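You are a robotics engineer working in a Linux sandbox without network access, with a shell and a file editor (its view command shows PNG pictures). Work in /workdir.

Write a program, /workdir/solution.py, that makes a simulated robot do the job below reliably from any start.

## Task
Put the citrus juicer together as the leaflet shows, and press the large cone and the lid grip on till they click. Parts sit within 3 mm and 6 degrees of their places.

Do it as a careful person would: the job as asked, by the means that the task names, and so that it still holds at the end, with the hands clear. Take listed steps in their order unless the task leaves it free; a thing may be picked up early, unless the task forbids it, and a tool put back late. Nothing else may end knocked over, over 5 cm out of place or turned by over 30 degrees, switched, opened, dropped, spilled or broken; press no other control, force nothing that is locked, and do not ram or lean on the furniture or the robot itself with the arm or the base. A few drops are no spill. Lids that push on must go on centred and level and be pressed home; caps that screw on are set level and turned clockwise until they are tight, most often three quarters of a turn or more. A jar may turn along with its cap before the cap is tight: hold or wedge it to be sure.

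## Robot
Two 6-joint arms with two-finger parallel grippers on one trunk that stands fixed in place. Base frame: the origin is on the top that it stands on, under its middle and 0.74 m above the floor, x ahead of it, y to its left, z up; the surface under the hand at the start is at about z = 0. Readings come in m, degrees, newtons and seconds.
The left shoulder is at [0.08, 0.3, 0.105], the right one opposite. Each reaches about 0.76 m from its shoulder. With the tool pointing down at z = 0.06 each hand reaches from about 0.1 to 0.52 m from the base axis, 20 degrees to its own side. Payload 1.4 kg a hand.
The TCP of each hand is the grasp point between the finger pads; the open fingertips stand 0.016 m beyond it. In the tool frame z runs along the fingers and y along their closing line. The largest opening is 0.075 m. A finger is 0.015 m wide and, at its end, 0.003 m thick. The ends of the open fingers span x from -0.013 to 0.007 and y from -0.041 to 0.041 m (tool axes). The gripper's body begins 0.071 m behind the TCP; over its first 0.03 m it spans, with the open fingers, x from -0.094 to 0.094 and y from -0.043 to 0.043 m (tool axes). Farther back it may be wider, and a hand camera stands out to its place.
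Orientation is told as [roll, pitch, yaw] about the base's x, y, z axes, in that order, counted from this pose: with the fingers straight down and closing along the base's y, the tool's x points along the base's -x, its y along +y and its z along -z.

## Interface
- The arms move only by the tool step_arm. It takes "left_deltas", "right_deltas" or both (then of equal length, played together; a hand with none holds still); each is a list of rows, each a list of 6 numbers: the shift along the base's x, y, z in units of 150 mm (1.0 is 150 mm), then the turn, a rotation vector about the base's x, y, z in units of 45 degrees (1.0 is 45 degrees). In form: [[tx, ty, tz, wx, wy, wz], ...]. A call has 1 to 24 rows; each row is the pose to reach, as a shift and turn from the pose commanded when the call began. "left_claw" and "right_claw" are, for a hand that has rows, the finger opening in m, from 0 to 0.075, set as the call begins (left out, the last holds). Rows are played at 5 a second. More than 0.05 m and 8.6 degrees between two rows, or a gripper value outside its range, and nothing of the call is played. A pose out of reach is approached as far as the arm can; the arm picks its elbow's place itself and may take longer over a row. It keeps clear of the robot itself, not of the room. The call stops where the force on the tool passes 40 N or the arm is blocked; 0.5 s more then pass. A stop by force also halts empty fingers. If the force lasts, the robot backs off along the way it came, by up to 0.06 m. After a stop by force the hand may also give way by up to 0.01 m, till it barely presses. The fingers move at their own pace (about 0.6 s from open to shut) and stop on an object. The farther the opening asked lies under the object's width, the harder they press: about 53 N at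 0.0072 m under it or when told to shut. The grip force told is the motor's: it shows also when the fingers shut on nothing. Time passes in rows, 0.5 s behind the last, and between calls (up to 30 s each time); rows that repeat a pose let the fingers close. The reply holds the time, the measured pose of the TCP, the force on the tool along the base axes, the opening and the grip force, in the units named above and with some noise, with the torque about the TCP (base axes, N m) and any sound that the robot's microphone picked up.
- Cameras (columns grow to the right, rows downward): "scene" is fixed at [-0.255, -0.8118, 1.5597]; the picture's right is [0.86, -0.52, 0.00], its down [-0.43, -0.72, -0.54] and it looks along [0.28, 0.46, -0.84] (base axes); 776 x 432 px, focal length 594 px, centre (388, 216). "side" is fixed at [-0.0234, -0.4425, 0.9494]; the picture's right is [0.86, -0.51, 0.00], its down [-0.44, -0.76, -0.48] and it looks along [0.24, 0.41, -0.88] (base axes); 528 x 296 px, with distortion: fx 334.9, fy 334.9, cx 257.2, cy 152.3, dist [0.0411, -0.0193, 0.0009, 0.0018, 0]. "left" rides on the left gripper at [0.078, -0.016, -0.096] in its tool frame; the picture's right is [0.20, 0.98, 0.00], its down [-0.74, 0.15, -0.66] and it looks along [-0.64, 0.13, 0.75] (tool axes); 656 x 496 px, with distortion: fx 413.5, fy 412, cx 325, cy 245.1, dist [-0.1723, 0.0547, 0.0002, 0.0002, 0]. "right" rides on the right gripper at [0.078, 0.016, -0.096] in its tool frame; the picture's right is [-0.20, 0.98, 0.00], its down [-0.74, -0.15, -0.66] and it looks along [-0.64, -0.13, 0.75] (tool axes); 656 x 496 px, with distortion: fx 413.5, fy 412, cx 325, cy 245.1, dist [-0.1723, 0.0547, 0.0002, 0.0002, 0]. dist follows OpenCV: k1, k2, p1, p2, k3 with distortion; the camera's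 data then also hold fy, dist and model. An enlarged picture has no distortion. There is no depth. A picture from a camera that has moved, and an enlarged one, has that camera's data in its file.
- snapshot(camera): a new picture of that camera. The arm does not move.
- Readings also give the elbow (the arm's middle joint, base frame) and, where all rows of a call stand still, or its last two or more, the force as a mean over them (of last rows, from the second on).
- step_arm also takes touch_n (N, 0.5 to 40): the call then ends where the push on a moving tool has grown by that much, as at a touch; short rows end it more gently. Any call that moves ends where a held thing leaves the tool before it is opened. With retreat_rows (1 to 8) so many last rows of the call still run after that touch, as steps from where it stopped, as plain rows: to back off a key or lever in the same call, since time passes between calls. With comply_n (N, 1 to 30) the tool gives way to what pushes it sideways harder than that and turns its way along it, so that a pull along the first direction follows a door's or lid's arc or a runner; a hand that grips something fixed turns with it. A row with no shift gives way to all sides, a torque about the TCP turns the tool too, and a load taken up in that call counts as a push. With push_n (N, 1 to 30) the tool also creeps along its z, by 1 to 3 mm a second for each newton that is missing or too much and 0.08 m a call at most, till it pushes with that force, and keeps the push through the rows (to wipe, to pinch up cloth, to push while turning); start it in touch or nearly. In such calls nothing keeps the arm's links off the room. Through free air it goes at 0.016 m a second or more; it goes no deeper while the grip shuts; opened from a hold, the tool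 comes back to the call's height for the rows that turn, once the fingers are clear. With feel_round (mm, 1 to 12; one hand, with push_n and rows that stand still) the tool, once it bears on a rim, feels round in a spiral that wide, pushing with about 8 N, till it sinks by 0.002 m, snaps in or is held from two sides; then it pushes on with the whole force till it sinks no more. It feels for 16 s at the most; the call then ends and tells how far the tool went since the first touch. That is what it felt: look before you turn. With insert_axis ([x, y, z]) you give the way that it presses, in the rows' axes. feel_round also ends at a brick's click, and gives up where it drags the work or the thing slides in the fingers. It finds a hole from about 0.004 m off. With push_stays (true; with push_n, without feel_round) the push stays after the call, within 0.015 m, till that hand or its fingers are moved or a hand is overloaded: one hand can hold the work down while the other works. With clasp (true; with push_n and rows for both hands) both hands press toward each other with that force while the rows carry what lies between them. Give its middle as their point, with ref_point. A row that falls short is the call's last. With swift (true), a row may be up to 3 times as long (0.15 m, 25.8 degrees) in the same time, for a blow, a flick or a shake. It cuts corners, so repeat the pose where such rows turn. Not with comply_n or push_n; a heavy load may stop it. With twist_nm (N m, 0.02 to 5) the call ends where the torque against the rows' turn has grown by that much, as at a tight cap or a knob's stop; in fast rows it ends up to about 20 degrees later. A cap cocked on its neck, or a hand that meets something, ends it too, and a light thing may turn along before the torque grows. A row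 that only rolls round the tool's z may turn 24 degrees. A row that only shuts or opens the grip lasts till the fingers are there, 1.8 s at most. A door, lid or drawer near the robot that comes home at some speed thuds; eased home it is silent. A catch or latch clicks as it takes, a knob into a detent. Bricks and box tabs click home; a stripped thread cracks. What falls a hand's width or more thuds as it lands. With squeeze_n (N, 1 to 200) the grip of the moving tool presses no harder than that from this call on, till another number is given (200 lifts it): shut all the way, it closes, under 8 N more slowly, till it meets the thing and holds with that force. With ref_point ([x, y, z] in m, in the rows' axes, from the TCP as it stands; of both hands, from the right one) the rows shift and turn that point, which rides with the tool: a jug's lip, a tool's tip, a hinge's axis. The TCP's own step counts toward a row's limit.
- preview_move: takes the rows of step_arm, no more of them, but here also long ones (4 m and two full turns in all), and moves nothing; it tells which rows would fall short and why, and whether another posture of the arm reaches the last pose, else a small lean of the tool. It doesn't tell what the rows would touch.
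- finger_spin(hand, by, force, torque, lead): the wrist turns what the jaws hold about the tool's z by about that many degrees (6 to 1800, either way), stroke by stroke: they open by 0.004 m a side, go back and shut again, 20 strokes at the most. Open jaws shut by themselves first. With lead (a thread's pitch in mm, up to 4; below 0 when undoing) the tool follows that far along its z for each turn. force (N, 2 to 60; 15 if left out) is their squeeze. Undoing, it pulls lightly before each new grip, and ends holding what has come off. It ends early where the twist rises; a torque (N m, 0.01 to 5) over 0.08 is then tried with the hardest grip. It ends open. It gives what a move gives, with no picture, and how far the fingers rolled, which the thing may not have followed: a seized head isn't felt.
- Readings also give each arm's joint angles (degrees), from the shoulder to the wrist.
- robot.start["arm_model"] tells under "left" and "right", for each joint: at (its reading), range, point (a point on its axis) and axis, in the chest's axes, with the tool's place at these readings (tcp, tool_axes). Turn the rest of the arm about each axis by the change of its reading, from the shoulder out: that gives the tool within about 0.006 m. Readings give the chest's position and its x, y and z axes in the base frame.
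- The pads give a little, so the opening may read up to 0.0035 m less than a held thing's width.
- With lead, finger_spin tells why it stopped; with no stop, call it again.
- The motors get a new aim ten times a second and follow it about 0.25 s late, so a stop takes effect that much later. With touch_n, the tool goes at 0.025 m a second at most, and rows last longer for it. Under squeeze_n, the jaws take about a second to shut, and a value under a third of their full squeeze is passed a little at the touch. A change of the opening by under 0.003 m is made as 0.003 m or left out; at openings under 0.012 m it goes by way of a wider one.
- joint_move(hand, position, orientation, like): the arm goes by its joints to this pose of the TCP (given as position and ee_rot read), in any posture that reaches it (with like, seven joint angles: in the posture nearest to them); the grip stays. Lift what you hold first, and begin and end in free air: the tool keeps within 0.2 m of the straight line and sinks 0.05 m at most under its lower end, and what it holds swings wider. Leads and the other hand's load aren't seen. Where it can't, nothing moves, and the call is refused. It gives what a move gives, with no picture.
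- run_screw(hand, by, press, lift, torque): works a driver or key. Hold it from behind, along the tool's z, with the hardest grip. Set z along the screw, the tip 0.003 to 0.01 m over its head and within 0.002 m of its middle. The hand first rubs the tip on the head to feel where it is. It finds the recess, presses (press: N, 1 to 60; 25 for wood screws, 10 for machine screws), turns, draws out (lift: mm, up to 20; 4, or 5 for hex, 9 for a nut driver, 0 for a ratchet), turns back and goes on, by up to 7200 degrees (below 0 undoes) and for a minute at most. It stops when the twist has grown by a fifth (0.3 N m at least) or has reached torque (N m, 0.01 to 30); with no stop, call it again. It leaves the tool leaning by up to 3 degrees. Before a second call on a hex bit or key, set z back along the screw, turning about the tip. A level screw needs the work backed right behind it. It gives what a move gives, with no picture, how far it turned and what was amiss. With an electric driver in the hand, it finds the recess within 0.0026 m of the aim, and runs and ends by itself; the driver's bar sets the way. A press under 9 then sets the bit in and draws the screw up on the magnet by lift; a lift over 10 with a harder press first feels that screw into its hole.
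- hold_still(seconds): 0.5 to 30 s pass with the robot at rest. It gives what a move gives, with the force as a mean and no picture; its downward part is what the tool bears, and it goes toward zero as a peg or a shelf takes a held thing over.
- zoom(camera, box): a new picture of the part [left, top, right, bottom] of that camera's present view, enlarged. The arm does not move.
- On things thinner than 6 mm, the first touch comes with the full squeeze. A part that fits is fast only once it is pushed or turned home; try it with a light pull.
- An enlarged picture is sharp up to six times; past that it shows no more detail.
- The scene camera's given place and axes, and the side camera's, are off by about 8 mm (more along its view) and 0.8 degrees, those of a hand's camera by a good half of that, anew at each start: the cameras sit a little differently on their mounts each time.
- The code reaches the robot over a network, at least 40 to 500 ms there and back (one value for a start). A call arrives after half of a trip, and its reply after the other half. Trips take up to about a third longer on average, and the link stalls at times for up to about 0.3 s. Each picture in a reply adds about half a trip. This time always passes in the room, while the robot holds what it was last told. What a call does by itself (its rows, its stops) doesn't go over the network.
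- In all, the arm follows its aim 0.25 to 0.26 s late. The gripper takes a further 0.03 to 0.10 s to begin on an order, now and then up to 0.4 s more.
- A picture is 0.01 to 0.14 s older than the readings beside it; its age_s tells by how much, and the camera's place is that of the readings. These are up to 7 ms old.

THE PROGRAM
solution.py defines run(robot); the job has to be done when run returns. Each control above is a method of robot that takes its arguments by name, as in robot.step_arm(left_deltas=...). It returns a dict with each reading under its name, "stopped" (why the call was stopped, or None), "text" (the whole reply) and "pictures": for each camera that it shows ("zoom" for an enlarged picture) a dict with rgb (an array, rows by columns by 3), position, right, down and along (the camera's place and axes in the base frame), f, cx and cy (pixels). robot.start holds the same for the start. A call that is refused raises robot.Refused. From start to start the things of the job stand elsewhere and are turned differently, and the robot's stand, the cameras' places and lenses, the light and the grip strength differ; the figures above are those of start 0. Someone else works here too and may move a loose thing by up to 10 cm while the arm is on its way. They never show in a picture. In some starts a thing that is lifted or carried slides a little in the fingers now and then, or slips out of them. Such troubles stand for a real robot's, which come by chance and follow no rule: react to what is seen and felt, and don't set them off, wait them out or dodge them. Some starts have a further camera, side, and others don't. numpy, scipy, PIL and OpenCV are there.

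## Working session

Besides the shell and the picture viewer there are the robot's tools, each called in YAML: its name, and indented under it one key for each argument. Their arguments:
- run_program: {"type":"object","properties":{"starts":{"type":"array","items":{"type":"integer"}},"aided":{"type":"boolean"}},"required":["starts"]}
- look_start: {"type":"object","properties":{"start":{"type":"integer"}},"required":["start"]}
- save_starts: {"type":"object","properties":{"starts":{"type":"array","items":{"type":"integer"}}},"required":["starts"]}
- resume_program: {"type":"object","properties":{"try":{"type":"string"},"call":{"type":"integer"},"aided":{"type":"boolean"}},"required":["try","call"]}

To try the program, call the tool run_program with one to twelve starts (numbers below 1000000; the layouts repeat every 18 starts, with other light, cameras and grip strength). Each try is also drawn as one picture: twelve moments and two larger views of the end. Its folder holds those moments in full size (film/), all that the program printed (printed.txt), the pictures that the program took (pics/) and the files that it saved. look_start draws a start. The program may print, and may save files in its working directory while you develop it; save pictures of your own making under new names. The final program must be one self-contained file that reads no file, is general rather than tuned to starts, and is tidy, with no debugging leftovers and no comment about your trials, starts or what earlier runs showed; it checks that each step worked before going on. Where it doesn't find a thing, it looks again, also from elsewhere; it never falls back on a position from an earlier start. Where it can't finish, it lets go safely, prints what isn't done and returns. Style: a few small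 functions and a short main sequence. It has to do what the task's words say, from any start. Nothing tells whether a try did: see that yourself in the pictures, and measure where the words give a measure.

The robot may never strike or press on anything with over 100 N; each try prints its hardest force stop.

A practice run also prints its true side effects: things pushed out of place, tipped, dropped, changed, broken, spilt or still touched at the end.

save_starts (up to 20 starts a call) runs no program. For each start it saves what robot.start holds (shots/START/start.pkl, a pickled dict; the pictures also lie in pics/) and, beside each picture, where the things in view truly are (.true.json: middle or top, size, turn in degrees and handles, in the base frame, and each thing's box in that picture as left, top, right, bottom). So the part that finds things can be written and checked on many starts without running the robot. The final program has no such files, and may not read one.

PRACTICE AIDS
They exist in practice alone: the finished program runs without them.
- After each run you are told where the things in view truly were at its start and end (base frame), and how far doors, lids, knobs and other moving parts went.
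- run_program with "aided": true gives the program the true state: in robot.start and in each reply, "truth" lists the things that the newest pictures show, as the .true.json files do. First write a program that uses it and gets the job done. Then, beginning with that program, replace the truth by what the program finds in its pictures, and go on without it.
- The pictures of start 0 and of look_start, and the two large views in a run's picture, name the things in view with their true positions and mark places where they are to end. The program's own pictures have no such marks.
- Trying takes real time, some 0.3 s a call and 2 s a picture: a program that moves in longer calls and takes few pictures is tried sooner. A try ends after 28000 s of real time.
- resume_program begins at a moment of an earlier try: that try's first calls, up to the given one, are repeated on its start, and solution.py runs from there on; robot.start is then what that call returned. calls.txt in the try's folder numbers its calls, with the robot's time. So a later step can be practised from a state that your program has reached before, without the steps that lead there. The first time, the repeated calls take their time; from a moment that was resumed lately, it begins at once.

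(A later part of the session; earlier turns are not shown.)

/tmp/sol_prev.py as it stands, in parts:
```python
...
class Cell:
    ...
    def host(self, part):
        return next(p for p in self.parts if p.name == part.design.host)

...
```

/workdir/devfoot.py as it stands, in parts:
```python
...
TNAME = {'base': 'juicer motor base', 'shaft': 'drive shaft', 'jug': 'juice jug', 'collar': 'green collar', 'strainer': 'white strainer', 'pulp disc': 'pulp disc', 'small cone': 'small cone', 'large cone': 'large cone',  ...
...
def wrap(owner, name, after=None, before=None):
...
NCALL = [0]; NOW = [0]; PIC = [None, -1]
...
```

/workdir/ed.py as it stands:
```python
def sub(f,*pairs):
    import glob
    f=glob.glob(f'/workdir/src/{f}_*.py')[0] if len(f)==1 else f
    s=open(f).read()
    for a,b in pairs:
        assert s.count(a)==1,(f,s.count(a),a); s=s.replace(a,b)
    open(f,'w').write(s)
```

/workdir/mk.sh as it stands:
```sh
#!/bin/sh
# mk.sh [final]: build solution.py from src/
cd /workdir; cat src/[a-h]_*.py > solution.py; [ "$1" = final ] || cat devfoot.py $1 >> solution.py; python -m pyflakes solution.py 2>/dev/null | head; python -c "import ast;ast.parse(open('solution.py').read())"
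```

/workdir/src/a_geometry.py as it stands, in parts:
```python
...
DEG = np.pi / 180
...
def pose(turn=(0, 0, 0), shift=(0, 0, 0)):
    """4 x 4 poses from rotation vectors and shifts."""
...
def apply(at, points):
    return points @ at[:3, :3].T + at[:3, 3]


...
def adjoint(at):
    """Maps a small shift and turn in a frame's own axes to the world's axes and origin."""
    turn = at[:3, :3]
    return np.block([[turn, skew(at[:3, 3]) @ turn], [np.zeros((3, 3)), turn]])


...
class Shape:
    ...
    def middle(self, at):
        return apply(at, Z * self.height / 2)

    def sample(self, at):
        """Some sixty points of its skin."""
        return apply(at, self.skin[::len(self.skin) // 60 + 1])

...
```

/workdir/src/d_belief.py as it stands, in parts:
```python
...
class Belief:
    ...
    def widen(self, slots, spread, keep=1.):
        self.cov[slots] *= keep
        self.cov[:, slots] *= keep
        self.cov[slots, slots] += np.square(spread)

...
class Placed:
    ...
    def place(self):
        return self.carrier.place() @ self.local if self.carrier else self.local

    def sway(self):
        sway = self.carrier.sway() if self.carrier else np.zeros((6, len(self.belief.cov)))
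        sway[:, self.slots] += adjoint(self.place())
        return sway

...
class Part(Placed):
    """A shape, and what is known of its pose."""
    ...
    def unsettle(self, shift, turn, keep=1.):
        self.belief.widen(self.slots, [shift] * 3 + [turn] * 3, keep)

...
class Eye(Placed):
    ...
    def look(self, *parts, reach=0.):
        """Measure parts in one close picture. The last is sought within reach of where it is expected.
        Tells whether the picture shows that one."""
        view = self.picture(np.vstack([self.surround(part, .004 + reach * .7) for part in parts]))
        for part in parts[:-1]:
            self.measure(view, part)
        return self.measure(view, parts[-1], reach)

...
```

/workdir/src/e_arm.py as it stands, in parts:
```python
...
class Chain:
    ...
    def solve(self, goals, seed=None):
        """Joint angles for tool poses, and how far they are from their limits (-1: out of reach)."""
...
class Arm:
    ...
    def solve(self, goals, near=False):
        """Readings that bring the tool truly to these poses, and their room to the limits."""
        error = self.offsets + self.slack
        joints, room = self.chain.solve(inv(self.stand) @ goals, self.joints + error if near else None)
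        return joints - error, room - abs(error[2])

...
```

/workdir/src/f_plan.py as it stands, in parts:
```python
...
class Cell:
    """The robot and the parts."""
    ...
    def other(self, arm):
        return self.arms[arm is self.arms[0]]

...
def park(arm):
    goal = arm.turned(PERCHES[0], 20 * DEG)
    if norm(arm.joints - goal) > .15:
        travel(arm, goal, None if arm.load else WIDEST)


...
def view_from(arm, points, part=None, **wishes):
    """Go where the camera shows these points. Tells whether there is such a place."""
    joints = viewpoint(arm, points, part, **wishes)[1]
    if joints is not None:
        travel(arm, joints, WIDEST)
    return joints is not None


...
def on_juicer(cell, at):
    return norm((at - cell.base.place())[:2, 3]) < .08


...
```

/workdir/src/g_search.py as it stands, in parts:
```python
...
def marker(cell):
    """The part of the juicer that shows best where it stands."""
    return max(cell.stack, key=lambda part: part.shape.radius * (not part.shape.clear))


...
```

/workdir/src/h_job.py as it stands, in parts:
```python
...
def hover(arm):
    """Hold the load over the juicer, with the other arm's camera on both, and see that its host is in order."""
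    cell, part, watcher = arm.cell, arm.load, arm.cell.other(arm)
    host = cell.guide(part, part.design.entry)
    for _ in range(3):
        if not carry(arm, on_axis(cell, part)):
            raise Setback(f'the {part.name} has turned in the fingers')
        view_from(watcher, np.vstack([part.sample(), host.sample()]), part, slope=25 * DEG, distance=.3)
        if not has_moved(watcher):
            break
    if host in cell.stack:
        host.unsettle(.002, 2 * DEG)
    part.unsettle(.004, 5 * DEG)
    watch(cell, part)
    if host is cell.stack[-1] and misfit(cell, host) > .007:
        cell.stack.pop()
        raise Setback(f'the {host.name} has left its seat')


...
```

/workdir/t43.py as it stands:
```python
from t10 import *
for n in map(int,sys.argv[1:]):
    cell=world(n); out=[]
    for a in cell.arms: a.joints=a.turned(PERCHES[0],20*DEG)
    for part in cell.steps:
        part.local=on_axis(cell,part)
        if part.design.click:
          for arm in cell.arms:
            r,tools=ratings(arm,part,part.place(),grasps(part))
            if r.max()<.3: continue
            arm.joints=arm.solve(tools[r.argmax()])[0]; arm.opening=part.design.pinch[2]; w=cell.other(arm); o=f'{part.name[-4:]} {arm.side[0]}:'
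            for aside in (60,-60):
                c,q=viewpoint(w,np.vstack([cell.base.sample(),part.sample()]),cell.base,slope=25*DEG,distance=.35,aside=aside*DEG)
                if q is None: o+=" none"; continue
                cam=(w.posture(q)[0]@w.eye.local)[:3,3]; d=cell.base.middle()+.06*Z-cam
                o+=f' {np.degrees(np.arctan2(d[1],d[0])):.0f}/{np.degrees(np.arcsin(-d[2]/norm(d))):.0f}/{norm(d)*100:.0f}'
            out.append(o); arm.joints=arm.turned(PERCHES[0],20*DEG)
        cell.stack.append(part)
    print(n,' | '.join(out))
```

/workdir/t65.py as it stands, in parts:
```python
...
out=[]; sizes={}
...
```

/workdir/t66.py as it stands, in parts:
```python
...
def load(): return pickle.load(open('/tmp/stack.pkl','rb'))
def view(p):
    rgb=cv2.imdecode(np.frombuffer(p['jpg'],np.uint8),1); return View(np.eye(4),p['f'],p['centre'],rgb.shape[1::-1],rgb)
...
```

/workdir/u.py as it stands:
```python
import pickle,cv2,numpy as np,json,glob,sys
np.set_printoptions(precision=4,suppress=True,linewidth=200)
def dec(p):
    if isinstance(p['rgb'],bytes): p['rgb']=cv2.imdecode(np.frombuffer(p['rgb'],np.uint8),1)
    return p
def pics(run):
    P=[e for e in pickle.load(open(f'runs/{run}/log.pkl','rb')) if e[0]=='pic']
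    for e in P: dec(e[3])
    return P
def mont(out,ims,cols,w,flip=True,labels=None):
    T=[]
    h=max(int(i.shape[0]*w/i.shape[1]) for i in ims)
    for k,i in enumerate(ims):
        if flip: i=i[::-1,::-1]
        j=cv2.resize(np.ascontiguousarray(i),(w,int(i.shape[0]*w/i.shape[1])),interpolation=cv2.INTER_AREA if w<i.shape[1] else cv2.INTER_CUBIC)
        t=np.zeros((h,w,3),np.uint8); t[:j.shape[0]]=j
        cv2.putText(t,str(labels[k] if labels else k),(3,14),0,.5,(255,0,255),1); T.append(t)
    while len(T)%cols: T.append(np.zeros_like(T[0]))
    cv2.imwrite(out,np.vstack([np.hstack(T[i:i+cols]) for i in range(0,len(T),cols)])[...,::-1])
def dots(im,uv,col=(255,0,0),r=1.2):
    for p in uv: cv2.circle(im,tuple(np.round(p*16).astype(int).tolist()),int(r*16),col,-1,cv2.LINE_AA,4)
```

```bash
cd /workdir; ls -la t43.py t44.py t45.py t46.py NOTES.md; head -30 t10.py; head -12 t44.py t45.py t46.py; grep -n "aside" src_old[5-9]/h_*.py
```

```text
-rw-r--r-- 1 agent agent 5101 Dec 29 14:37 NOTES.md
-rw-r--r-- 1 agent agent 1069 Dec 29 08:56 t43.py
-rw-r--r-- 1 agent agent 1265 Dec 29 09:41 t44.py
-rw-r--r-- 1 agent agent 1143 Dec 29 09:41 t45.py
-rw-r--r-- 1 agent agent 1125 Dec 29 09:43 t46.py
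import pickle,glob,sys,time,json
exec(''.join(open(f).read() for f in sorted(glob.glob('src/[a-h]_*.py'))))
exec(open('devfoot.py').read().split('def wrap')[0])
np.set_printoptions(precision=2,suppress=True,linewidth=200)
def world(n):
    st=pickle.load(open(f'shots/{n}/start.pkl','rb')); T={}
    for f in glob.glob(f'shots/{n}/pics/*.true.json'):
        d=json.load(open(f)); d=d if isinstance(d,list) else d.get('things',d)
        for o in d: T[o['name']]=o
    class R: start=st
    cell=Cell(R)
    for p in [cell.base,*cell.steps]:
        t=T[TNAME[p.name]]; p.local=truepose(t)
        if t['tilt']>25: p.local=pose(shift=np.r_[t['centre'][:2],0])@p.shape.resting(t['tilt']*DEG,t['yaw']*DEG)
    cell.handle.local=np.eye(4); cell.holder.shape=HOLDER; cell.holder.local=cell.shaft.place()
    return cell
if __name__=='__main__':
  for n in map(int,sys.argv[1:]):
    cell=world(n); out=[]; t0=time.time()
    for part in cell.steps:
        o=part.name.split()[0][:5]
        for _ in range(4):
            arm,take,end=plan(cell,part); cell.spots.append(part.middle()*[1,1,0])
            o+=f" {arm.side[0]}{np.degrees(np.arccos(-take[2,2])):.0f}"
            if end is None: break
            o+=f' -> {end[:2,3]} {end[:3,2]}'; part.local=end
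        out.append(o)
        part.local=on_axis(cell,part); cell.stack.append(part)
    print(n,cell.base.place()[:2,3],' | '.join(out),round(time.time()-t0))
==> t44.py <==
# tilt innovations (world axes) of big parts, per part and camera role
from u import *
import collections
R=collections.defaultdict(list)
for d in sorted(glob.glob('runs/02[78]*')):
    L=pickle.load(open(d+'/log.pkl','rb')); P={e[1]:e for e in L if e[0]=='pic'}
    for e in L:
        if e[0]=='fit' and e[2] in('base','strainer','lid') and e[3]['score']>.5 and P[e[1]][2]!='scene' and e[3]['carrier'] in (None,'base'):
            f=e[3]; t=P[e[1]][3]['truth'].get('juicer motor base')
            if t is None or np.linalg.norm(f['at'][:2,3]-t['centre'][:2])>.02: continue
            cam=f['cam']; ray=f['at'][:3,3]-cam[:3,3]; h=ray*[1,1,0]; h/=np.linalg.norm(h); lat=np.array([h[1],-h[0],0])
            z=f['at'][:3,2]; slope=np.degrees(np.arcsin(-ray[2]/np.linalg.norm(ray)))

==> t45.py <==
from u import *
for d in sorted(glob.glob('runs/028*')):
    L=pickle.load(open(d+'/log.pkl','rb')); P={e[1]:e for e in L if e[0]=='pic'}; F={}
    for e in L:
        if e[0]=='fit': F.setdefault(e[1],{})[e[2]]=e[3]
    for n,f in F.items():
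        if {'base','strainer','large cone'}<=set(f):
            T=P[n][3]['truth']; cam=f['base']['cam']; mid=lambda k,h:(f[k]['at']@[0,0,h,1])[:3]
            b=np.array(T['juicer motor base']['centre']); ray=b-cam[:3,3]; h=ray*[1,1,0]; h/=np.linalg.norm(h); lat=np.array([h[1],-h[0],0])
            o=[]
            for k,tn,hh in (('strainer','white strainer',.02),('large cone','large cone',.0292)):
                e=(mid(k,hh)-mid('base',.0375))-(np.array(T[tn]['centre'])-b); o.append(np.round([e@lat*1e3,e@h*1e3,e[2]*1e3],1))

==> t46.py <==
# relative depth innovations per part; base slip during presses
from u import *
import collections
R=collections.defaultdict(list)
for d in sorted(glob.glob('runs/02[678]*')):
    L=pickle.load(open(d+'/log.pkl','rb')); P={e[1]:e for e in L if e[0]=='pic'}; B=[]
    for e in L:
        if e[0]=='call':
            for t in e[4].get('truth') or []:
                if t['name']=='juicer motor base' and (not B or B[-1][1]!=t['centre'][:2]): B.append((e[1],t['centre'][:2]))
                if d.endswith('161'): R['size',t['name']]=t.get('size')
        if e[0]=='fit' and e[3]['score']>.5 and P[e[1]][2]!='scene' and e[2]!='fingers':
```

```bash
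cd /workdir && tail -5 t45.py; python t45.py | cut -c1-150 | head -50; cat t68.py | head -50
```

```text
            o=[]
            for k,tn,hh in (('strainer','white strainer',.02),('large cone','large cone',.0292)):
                e=(mid(k,hh)-mid('base',.0375))-(np.array(T[tn]['centre'])-b); o.append(np.round([e@lat*1e3,e@h*1e3,e[2]*1e3],1))
            t=lambda k:np.round(np.degrees([f[k]['at'][:3,2]@lat,f[k]['at'][:3,2]@h]),1)
            print(d[5:],n,P[n][2][0],'brg',round(np.degrees(np.arctan2(h[1],h[0]))),'dist',round(np.linalg.norm(ray),2),'camz',round(cam[2,3],2),*o,'tilt b',t('base'),'s',t('strainer'),'sc',round(f['base']['score'],2),len(f['base']['uv']),'yaw',T['juicer motor base']['yaw'])
028_start126 168 r brg 66 dist 0.38 camz 0.26 [0.6 4.1 0.5] [0.4 3.8 1. ] tilt b [0.2 1. ] s [0.  0.3] sc 0.62 176 yaw -80.0
028_start126 169 r brg 21 dist 0.38 camz 0.26 [-1.1  3.  -0.6] [-1.2  3.6 -0.5] tilt b [-0.1  0.6] s [-0.1  0.3] sc 0.63 172 yaw -80.0
028_start142 185 r brg 92 dist 0.38 camz 0.2 [ 2.6 -1.8  2.1] [-0.9  1.8 -1. ] tilt b [0.2 0.1] s [0.1 0.6] sc 0.62 176 yaw -1.0
028_start142 186 r brg 32 dist 0.37 camz 0.26 [-0.2  2.8 -0.5] [ 0.8 -0.6  1. ] tilt b [0.3 0.2] s [ 0.  -0.1] sc 0.57 180 yaw -1.0
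028_start144 178 r brg 66 dist 0.38 camz 0.25 [-1.7  5.   1.7] [-1.1  3.2  2.9] tilt b [0.1 1.4] s [-0.1  0.2] sc 0.62 186 yaw -80.0
028_start144 179 r brg 21 dist 0.38 camz 0.26 [-0.6  2.1 -1.2] [ 0.2  0.8 -0.1] tilt b [-0.1  1. ] s [-0.2  0.2] sc 0.59 169 yaw -80.0
028_start147 168 r brg 70 dist 0.36 camz 0.2 [ 1.3 -4.  -0.9] [-0.8  0.7 -3.6] tilt b [ 0.3 -0.2] s [0.  0.6] sc 0.52 190 yaw -100.0
028_start147 169 r brg 23 dist 0.38 camz 0.26 [-2.1  3.4 -0.1] [-2.1  2.2 -2.3] tilt b [-0.1  0.2] s [0.1 0.3] sc 0.58 171 yaw -100.0
028_start148 154 r brg 69 dist 0.37 camz 0.25 [-0.5  4.4  1.5] [ 0.5  3.4 -0.1] tilt b [0.1 0.2] s [0.3 0.2] sc 0.59 178 yaw -85.0
028_start148 155 r brg 23 dist 0.38 camz 0.25 [-2.6  1.8 -1.3] [-2.2  2.3 -1.9] tilt b [-0.2  0.2] s [0.1 0.3] sc 0.62 179 yaw -85.0
028_start149 170 r brg 66 dist 0.38 camz 0.25 [-0.7  6.   0.7] [-0.3  5.   0.2] tilt b [-0.5  0.2] s [-0.3  0.3] sc 0.67 177 yaw 179.0
028_start149 171 r brg 22 dist 0.39 camz 0.26 [-1.8  2.1 -1.3] [-1.9  1.6 -0.3] tilt b [-0.2  0.4] s [-0.3 -0.1] sc 0.65 174 yaw 179.0
028_start150 24 r brg 49 dist 0.55 camz 0.29 [-1.4  2.   0.5] [-3.3  4.  -2.6] tilt b [-0.7  0.9] s [ 0. -0.] sc 0.56 275 yaw -90.0
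028_start150 164 r brg 92 dist 0.38 camz 0.2 [ 4.  -1.5  1.4] [ 3.1  2.5 -0.6] tilt b [0.2 0.3] s [-0.2  1. ] sc 0.64 178 yaw -90.0
028_start150 165 r brg 17 dist 0.37 camz 0.2 [-0.  -1.3 -2.4] [-1.7  0.7 -4.2] tilt b [-0.1  0. ] s [-0.2  0.4] sc 0.62 196 yaw -90.0
028_start152 160 r brg 44 dist 0.38 camz 0.26 [-1.7  3.8 -0. ] [-1.6  1.3  1. ] tilt b [ 0. -0.] s [0.  0.2] sc 0.61 169 yaw -89.0
028_start152 161 r brg 14 dist 0.39 camz 0.26 [-2.2  2.5 -0.2] [-2.3  1.3  0.2] tilt b [0.2 0.7] s [0.  0.3] sc 0.59 178 yaw -89.0
028_start154 163 r brg 76 dist 0.38 camz 0.2 [ 1.  -1.8  1.1] [-0.3  2.9 -2.5] tilt b [0.4 0.8] s [0.1 0.8] sc 0.65 182 yaw 93.0
028_start154 164 r brg 18 dist 0.39 camz 0.26 [-1.2  3.9 -0.2] [-1.4  2.2 -1.3] tilt b [0.3 0.9] s [-0.1  0.3] sc 0.62 177 yaw 93.0
028_start155 171 r brg 75 dist 0.38 camz 0.26 [-0.9  4.3  0.6] [-1.2  3.8  1. ] tilt b [0.3 0.9] s [0.3 0.1] sc 0.69 171 yaw 179.0
028_start155 172 r brg 30 dist 0.38 camz 0.25 [-1.7  2.7 -1.7] [-1.4  1.  -0.7] tilt b [-0.1  0.5] s [0.1 0.3] sc 0.66 171 yaw 179.0
028_start158 151 r brg 87 dist 0.38 camz 0.25 [0.8 4.1 1.3] [0.7 4.7 1.5] tilt b [0.2 0.2] s [0.2 0.1] sc 0.68 180 yaw 4.0
028_start158 152 r brg 42 dist 0.38 camz 0.25 [-0.6  2.9 -0.4] [-0.7  3.5 -0.3] tilt b [ 0.4 -0. ] s [ 0. -0.] sc 0.68 190 yaw 4.0
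028_start161 157 r brg 82 dist 0.37 camz 0.2 [ 2.9 -2.4  1.3] [ 3.5  1.4 -0.4] tilt b [0.6 0.8] s [-0.1  0.9] sc 0.62 179 yaw -107.0
028_start161 158 r brg 22 dist 0.38 camz 0.26 [-1.2  2.4 -1.8] [-0.5  2.1 -2.4] tilt b [-0.1  0.4] s [-0.   0.2] sc 0.63 176 yaw -107.0
from t66 import *
import u
P=load(); ims=[]; lab=[]
def show(p,name):
    v=view(p); g=refit(v,name,p['fits'][name]); uv=v.edges(SH[name],g.at).uv
    c=(uv.min(0)+uv.max(0))/2; h=np.ptp(uv[:,0])*.54; s=390/h
    im=cv2.warpAffine(v.rgb,np.array([[s,0,390-c[0]*s],[0,s,300-c[1]*s]]),(780,600),flags=cv2.INTER_CUBIC); u.dots(im,(uv-c)*s+[390,300],(255,0,0),1.); ims.append(im); lab.append(f"{p['run'][-3:]} {p['n']} {resid(name,p['fits'][name],g.at).round(1)}")
a=[p for p in P if 'base' in p['fits'] and len(p['on'])==1 and p['f']>600]; b=[p for p in P if 'base' in p['fits'] and 'strainer' in p['fits']]
for p in (a[3],a[40],b[2],b[15]): show(p,'base')
u.mont('v/a.png',ims,2,780,labels=lab)
```

```bash
cd /workdir && cp -r src src_old11 && python - <<'E'
from ed import sub
sub('h',("""    if host in cell.stack:
        host.unsettle(.002, 2 * DEG)
""","""    if host is cell.shaft:
        cell.belief.widen(host.slots[3:], np.array([.5, .5, 2]) * DEG)
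    elif host in cell.stack:
        host.unsettle(.002, 2 * DEG)
"""))
E
cat > x8.py <<'E'


# ======== log of the filter's operations, for a linear replay
import sys
OPS = []; CELL = [None]; META = [None]
wrap(Cell, '__init__', lambda r, cell, robot: (CELL.__setitem__(0, cell), OPS.append(('init', cell.belief.cov.copy(), {getattr(o, 'name', None) and (('eye ' if isinstance(o, Eye) else '') + o.name + (' ' + o.carrier.side if getattr(o, 'name', '') == 'fingers' else '')) or o.side: o.slots for o in cell.belief.owners}))))
def probe():
    cell = CELL[0]; out = {}; b = TRUTH.get('juicer motor base')
    if not cell or not cell.base.known or not b: return out
    for p in cell.steps:
        t = TRUTH.get(TNAME[p.name])
        if p.known and t and on_juicer(cell, p.place()):
            tm = np.array(t['centre']) - (pose(Z * t['yaw'] * DEG)[:3, 0] * .019 if 'jug' in t['name'] else 0)
            J = adjoint(pose(shift=-p.middle())) @ (p.sway() - cell.base.sway())
            out[p.name] = dict(J=J.astype(np.float32), est=apply(inv(cell.base.place()), p.middle()), rel=inv(cell.base.place()) @ p.place(), true=tm - b['centre'] + Z * .0375, tilt=t['tilt'], age=NCALL[0] - t['call'], bage=NCALL[0] - b['call'], stack=p in cell.stack, base=b['centre'], Rb=cell.base.place()[:3, :3])
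    return out
_say = say
def say(*a):
    _say(*a); s = OUT[-1]
    OPS.append(('say', s, probe() if s.startswith('==') else None))
def caller():
    f = sys._getframe(3); names = []
    while f and len(names) < 3:
        if f.f_code.co_name not in ('new', 'unsettle'): names.append(f.f_code.co_name)
        f = f.f_back
    return names
wrap(Belief, 'widen', before=lambda s, slots, spread, keep=1.: OPS.append(('widen', np.array(slots), np.array(spread, float), keep, caller())))
wrap(Belief, 'surprise', before=lambda s, H, miss, R: OPS.append(('meas', H.astype(np.float32), miss.copy(), R.copy(), META[0])))
def _upd(s, H, miss, R):
    step = np.linalg.solve(H @ s.cov @ H.T + R, H @ s.cov).T @ miss
    OPS.append(('update', H.astype(np.float32), miss.copy(), R.copy(), step, caller()))
wrap(Belief, 'update', before=_upd)
_hand_to = Part.hand_to
def hand_to(self, carrier):
    at, before = self.place(), self.sway()
    _hand_to(self, carrier)
    OPS.append(('transfer', self.slots, adjoint(inv(at)) @ (before - self.sway())))
Part.hand_to = hand_to
wrap(Eye, 'absorb', before=lambda eye, part, found, sought=True: META.__setitem__(0, dict(eye=eye.name, part=part.name, cov=found.cov, at=found.at, cam=eye.place(), score=found.score, sought=sought, pic=found.view.n, middle=part.shape.middle(found.at), stack=[p.name for p in eye.cell.stack], holder=next((a.side for a in eye.cell.arms if a.load), None), keyed=part.shape.keyed, design=part.design is not None)))
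def gauge(cell):
    say('== gauge')
    marks = list(dict.fromkeys([cell.base, marker(cell), cell.stack[-1]]))
    for mark in marks[1:]:
        cell.belief.widen(mark.slots[:2], .001)
    for arm in cell.arms:
        park(cell.other(arm))
        if view_from(arm, np.vstack([mark.sample() for mark in marks]), cell.base, slope=30 * DEG, distance=.33):
            arm.eye.look(*marks)
    say('== gauged')
def _after(r, arm):
    say('== inserted', arm.cell.stack[-1].name)
    if arm.cell.stack[-1].name in ('large cone', 'lid grip'):
        gauge(arm.cell)
wrap(None, 'insert', _after)
_run2 = run
def run(robot):
    try: _run2(robot)
    finally: pickle.dump(OPS, open('ops.pkl', 'wb'))
E
./mk.sh x8.py && python - <<'E'
import pickle,importlib,solution as s
st=pickle.load(open('shots/0/start.pkl','rb'))
class R: start=st
c=s.Cell(R); print(s.OPS[-1][0], {k:int(v[0]) for k,v in s.OPS[-1][2].items()}); s.say('== x'); print(s.OPS[-1]); c.base.unsettle(.001,.01); print(s.OPS[-1])
E
```

```text
init {'left': 0, 'eye left': 18, 'fingers left': 24, 'right': 30, 'eye right': 48, 'fingers right': 54, 'eye scene': 60, 'base': 66, 'shaft': 72, 'jug': 78, 'collar': 84, 'strainer': 90, 'pulp disc': 96, 'small cone': 102, 'large cone': 108, 'lid': 114, 'lid grip': 120, 'socket': 126, 'handle': 132, 'holder': 138}
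('say', '== x', {})
('widen', array([66, 67, 68, 69, 70, 71]), array([0.001, 0.001, 0.001, 0.01 , 0.01 , 0.01 ]), 1.0, ['<module>'])
```

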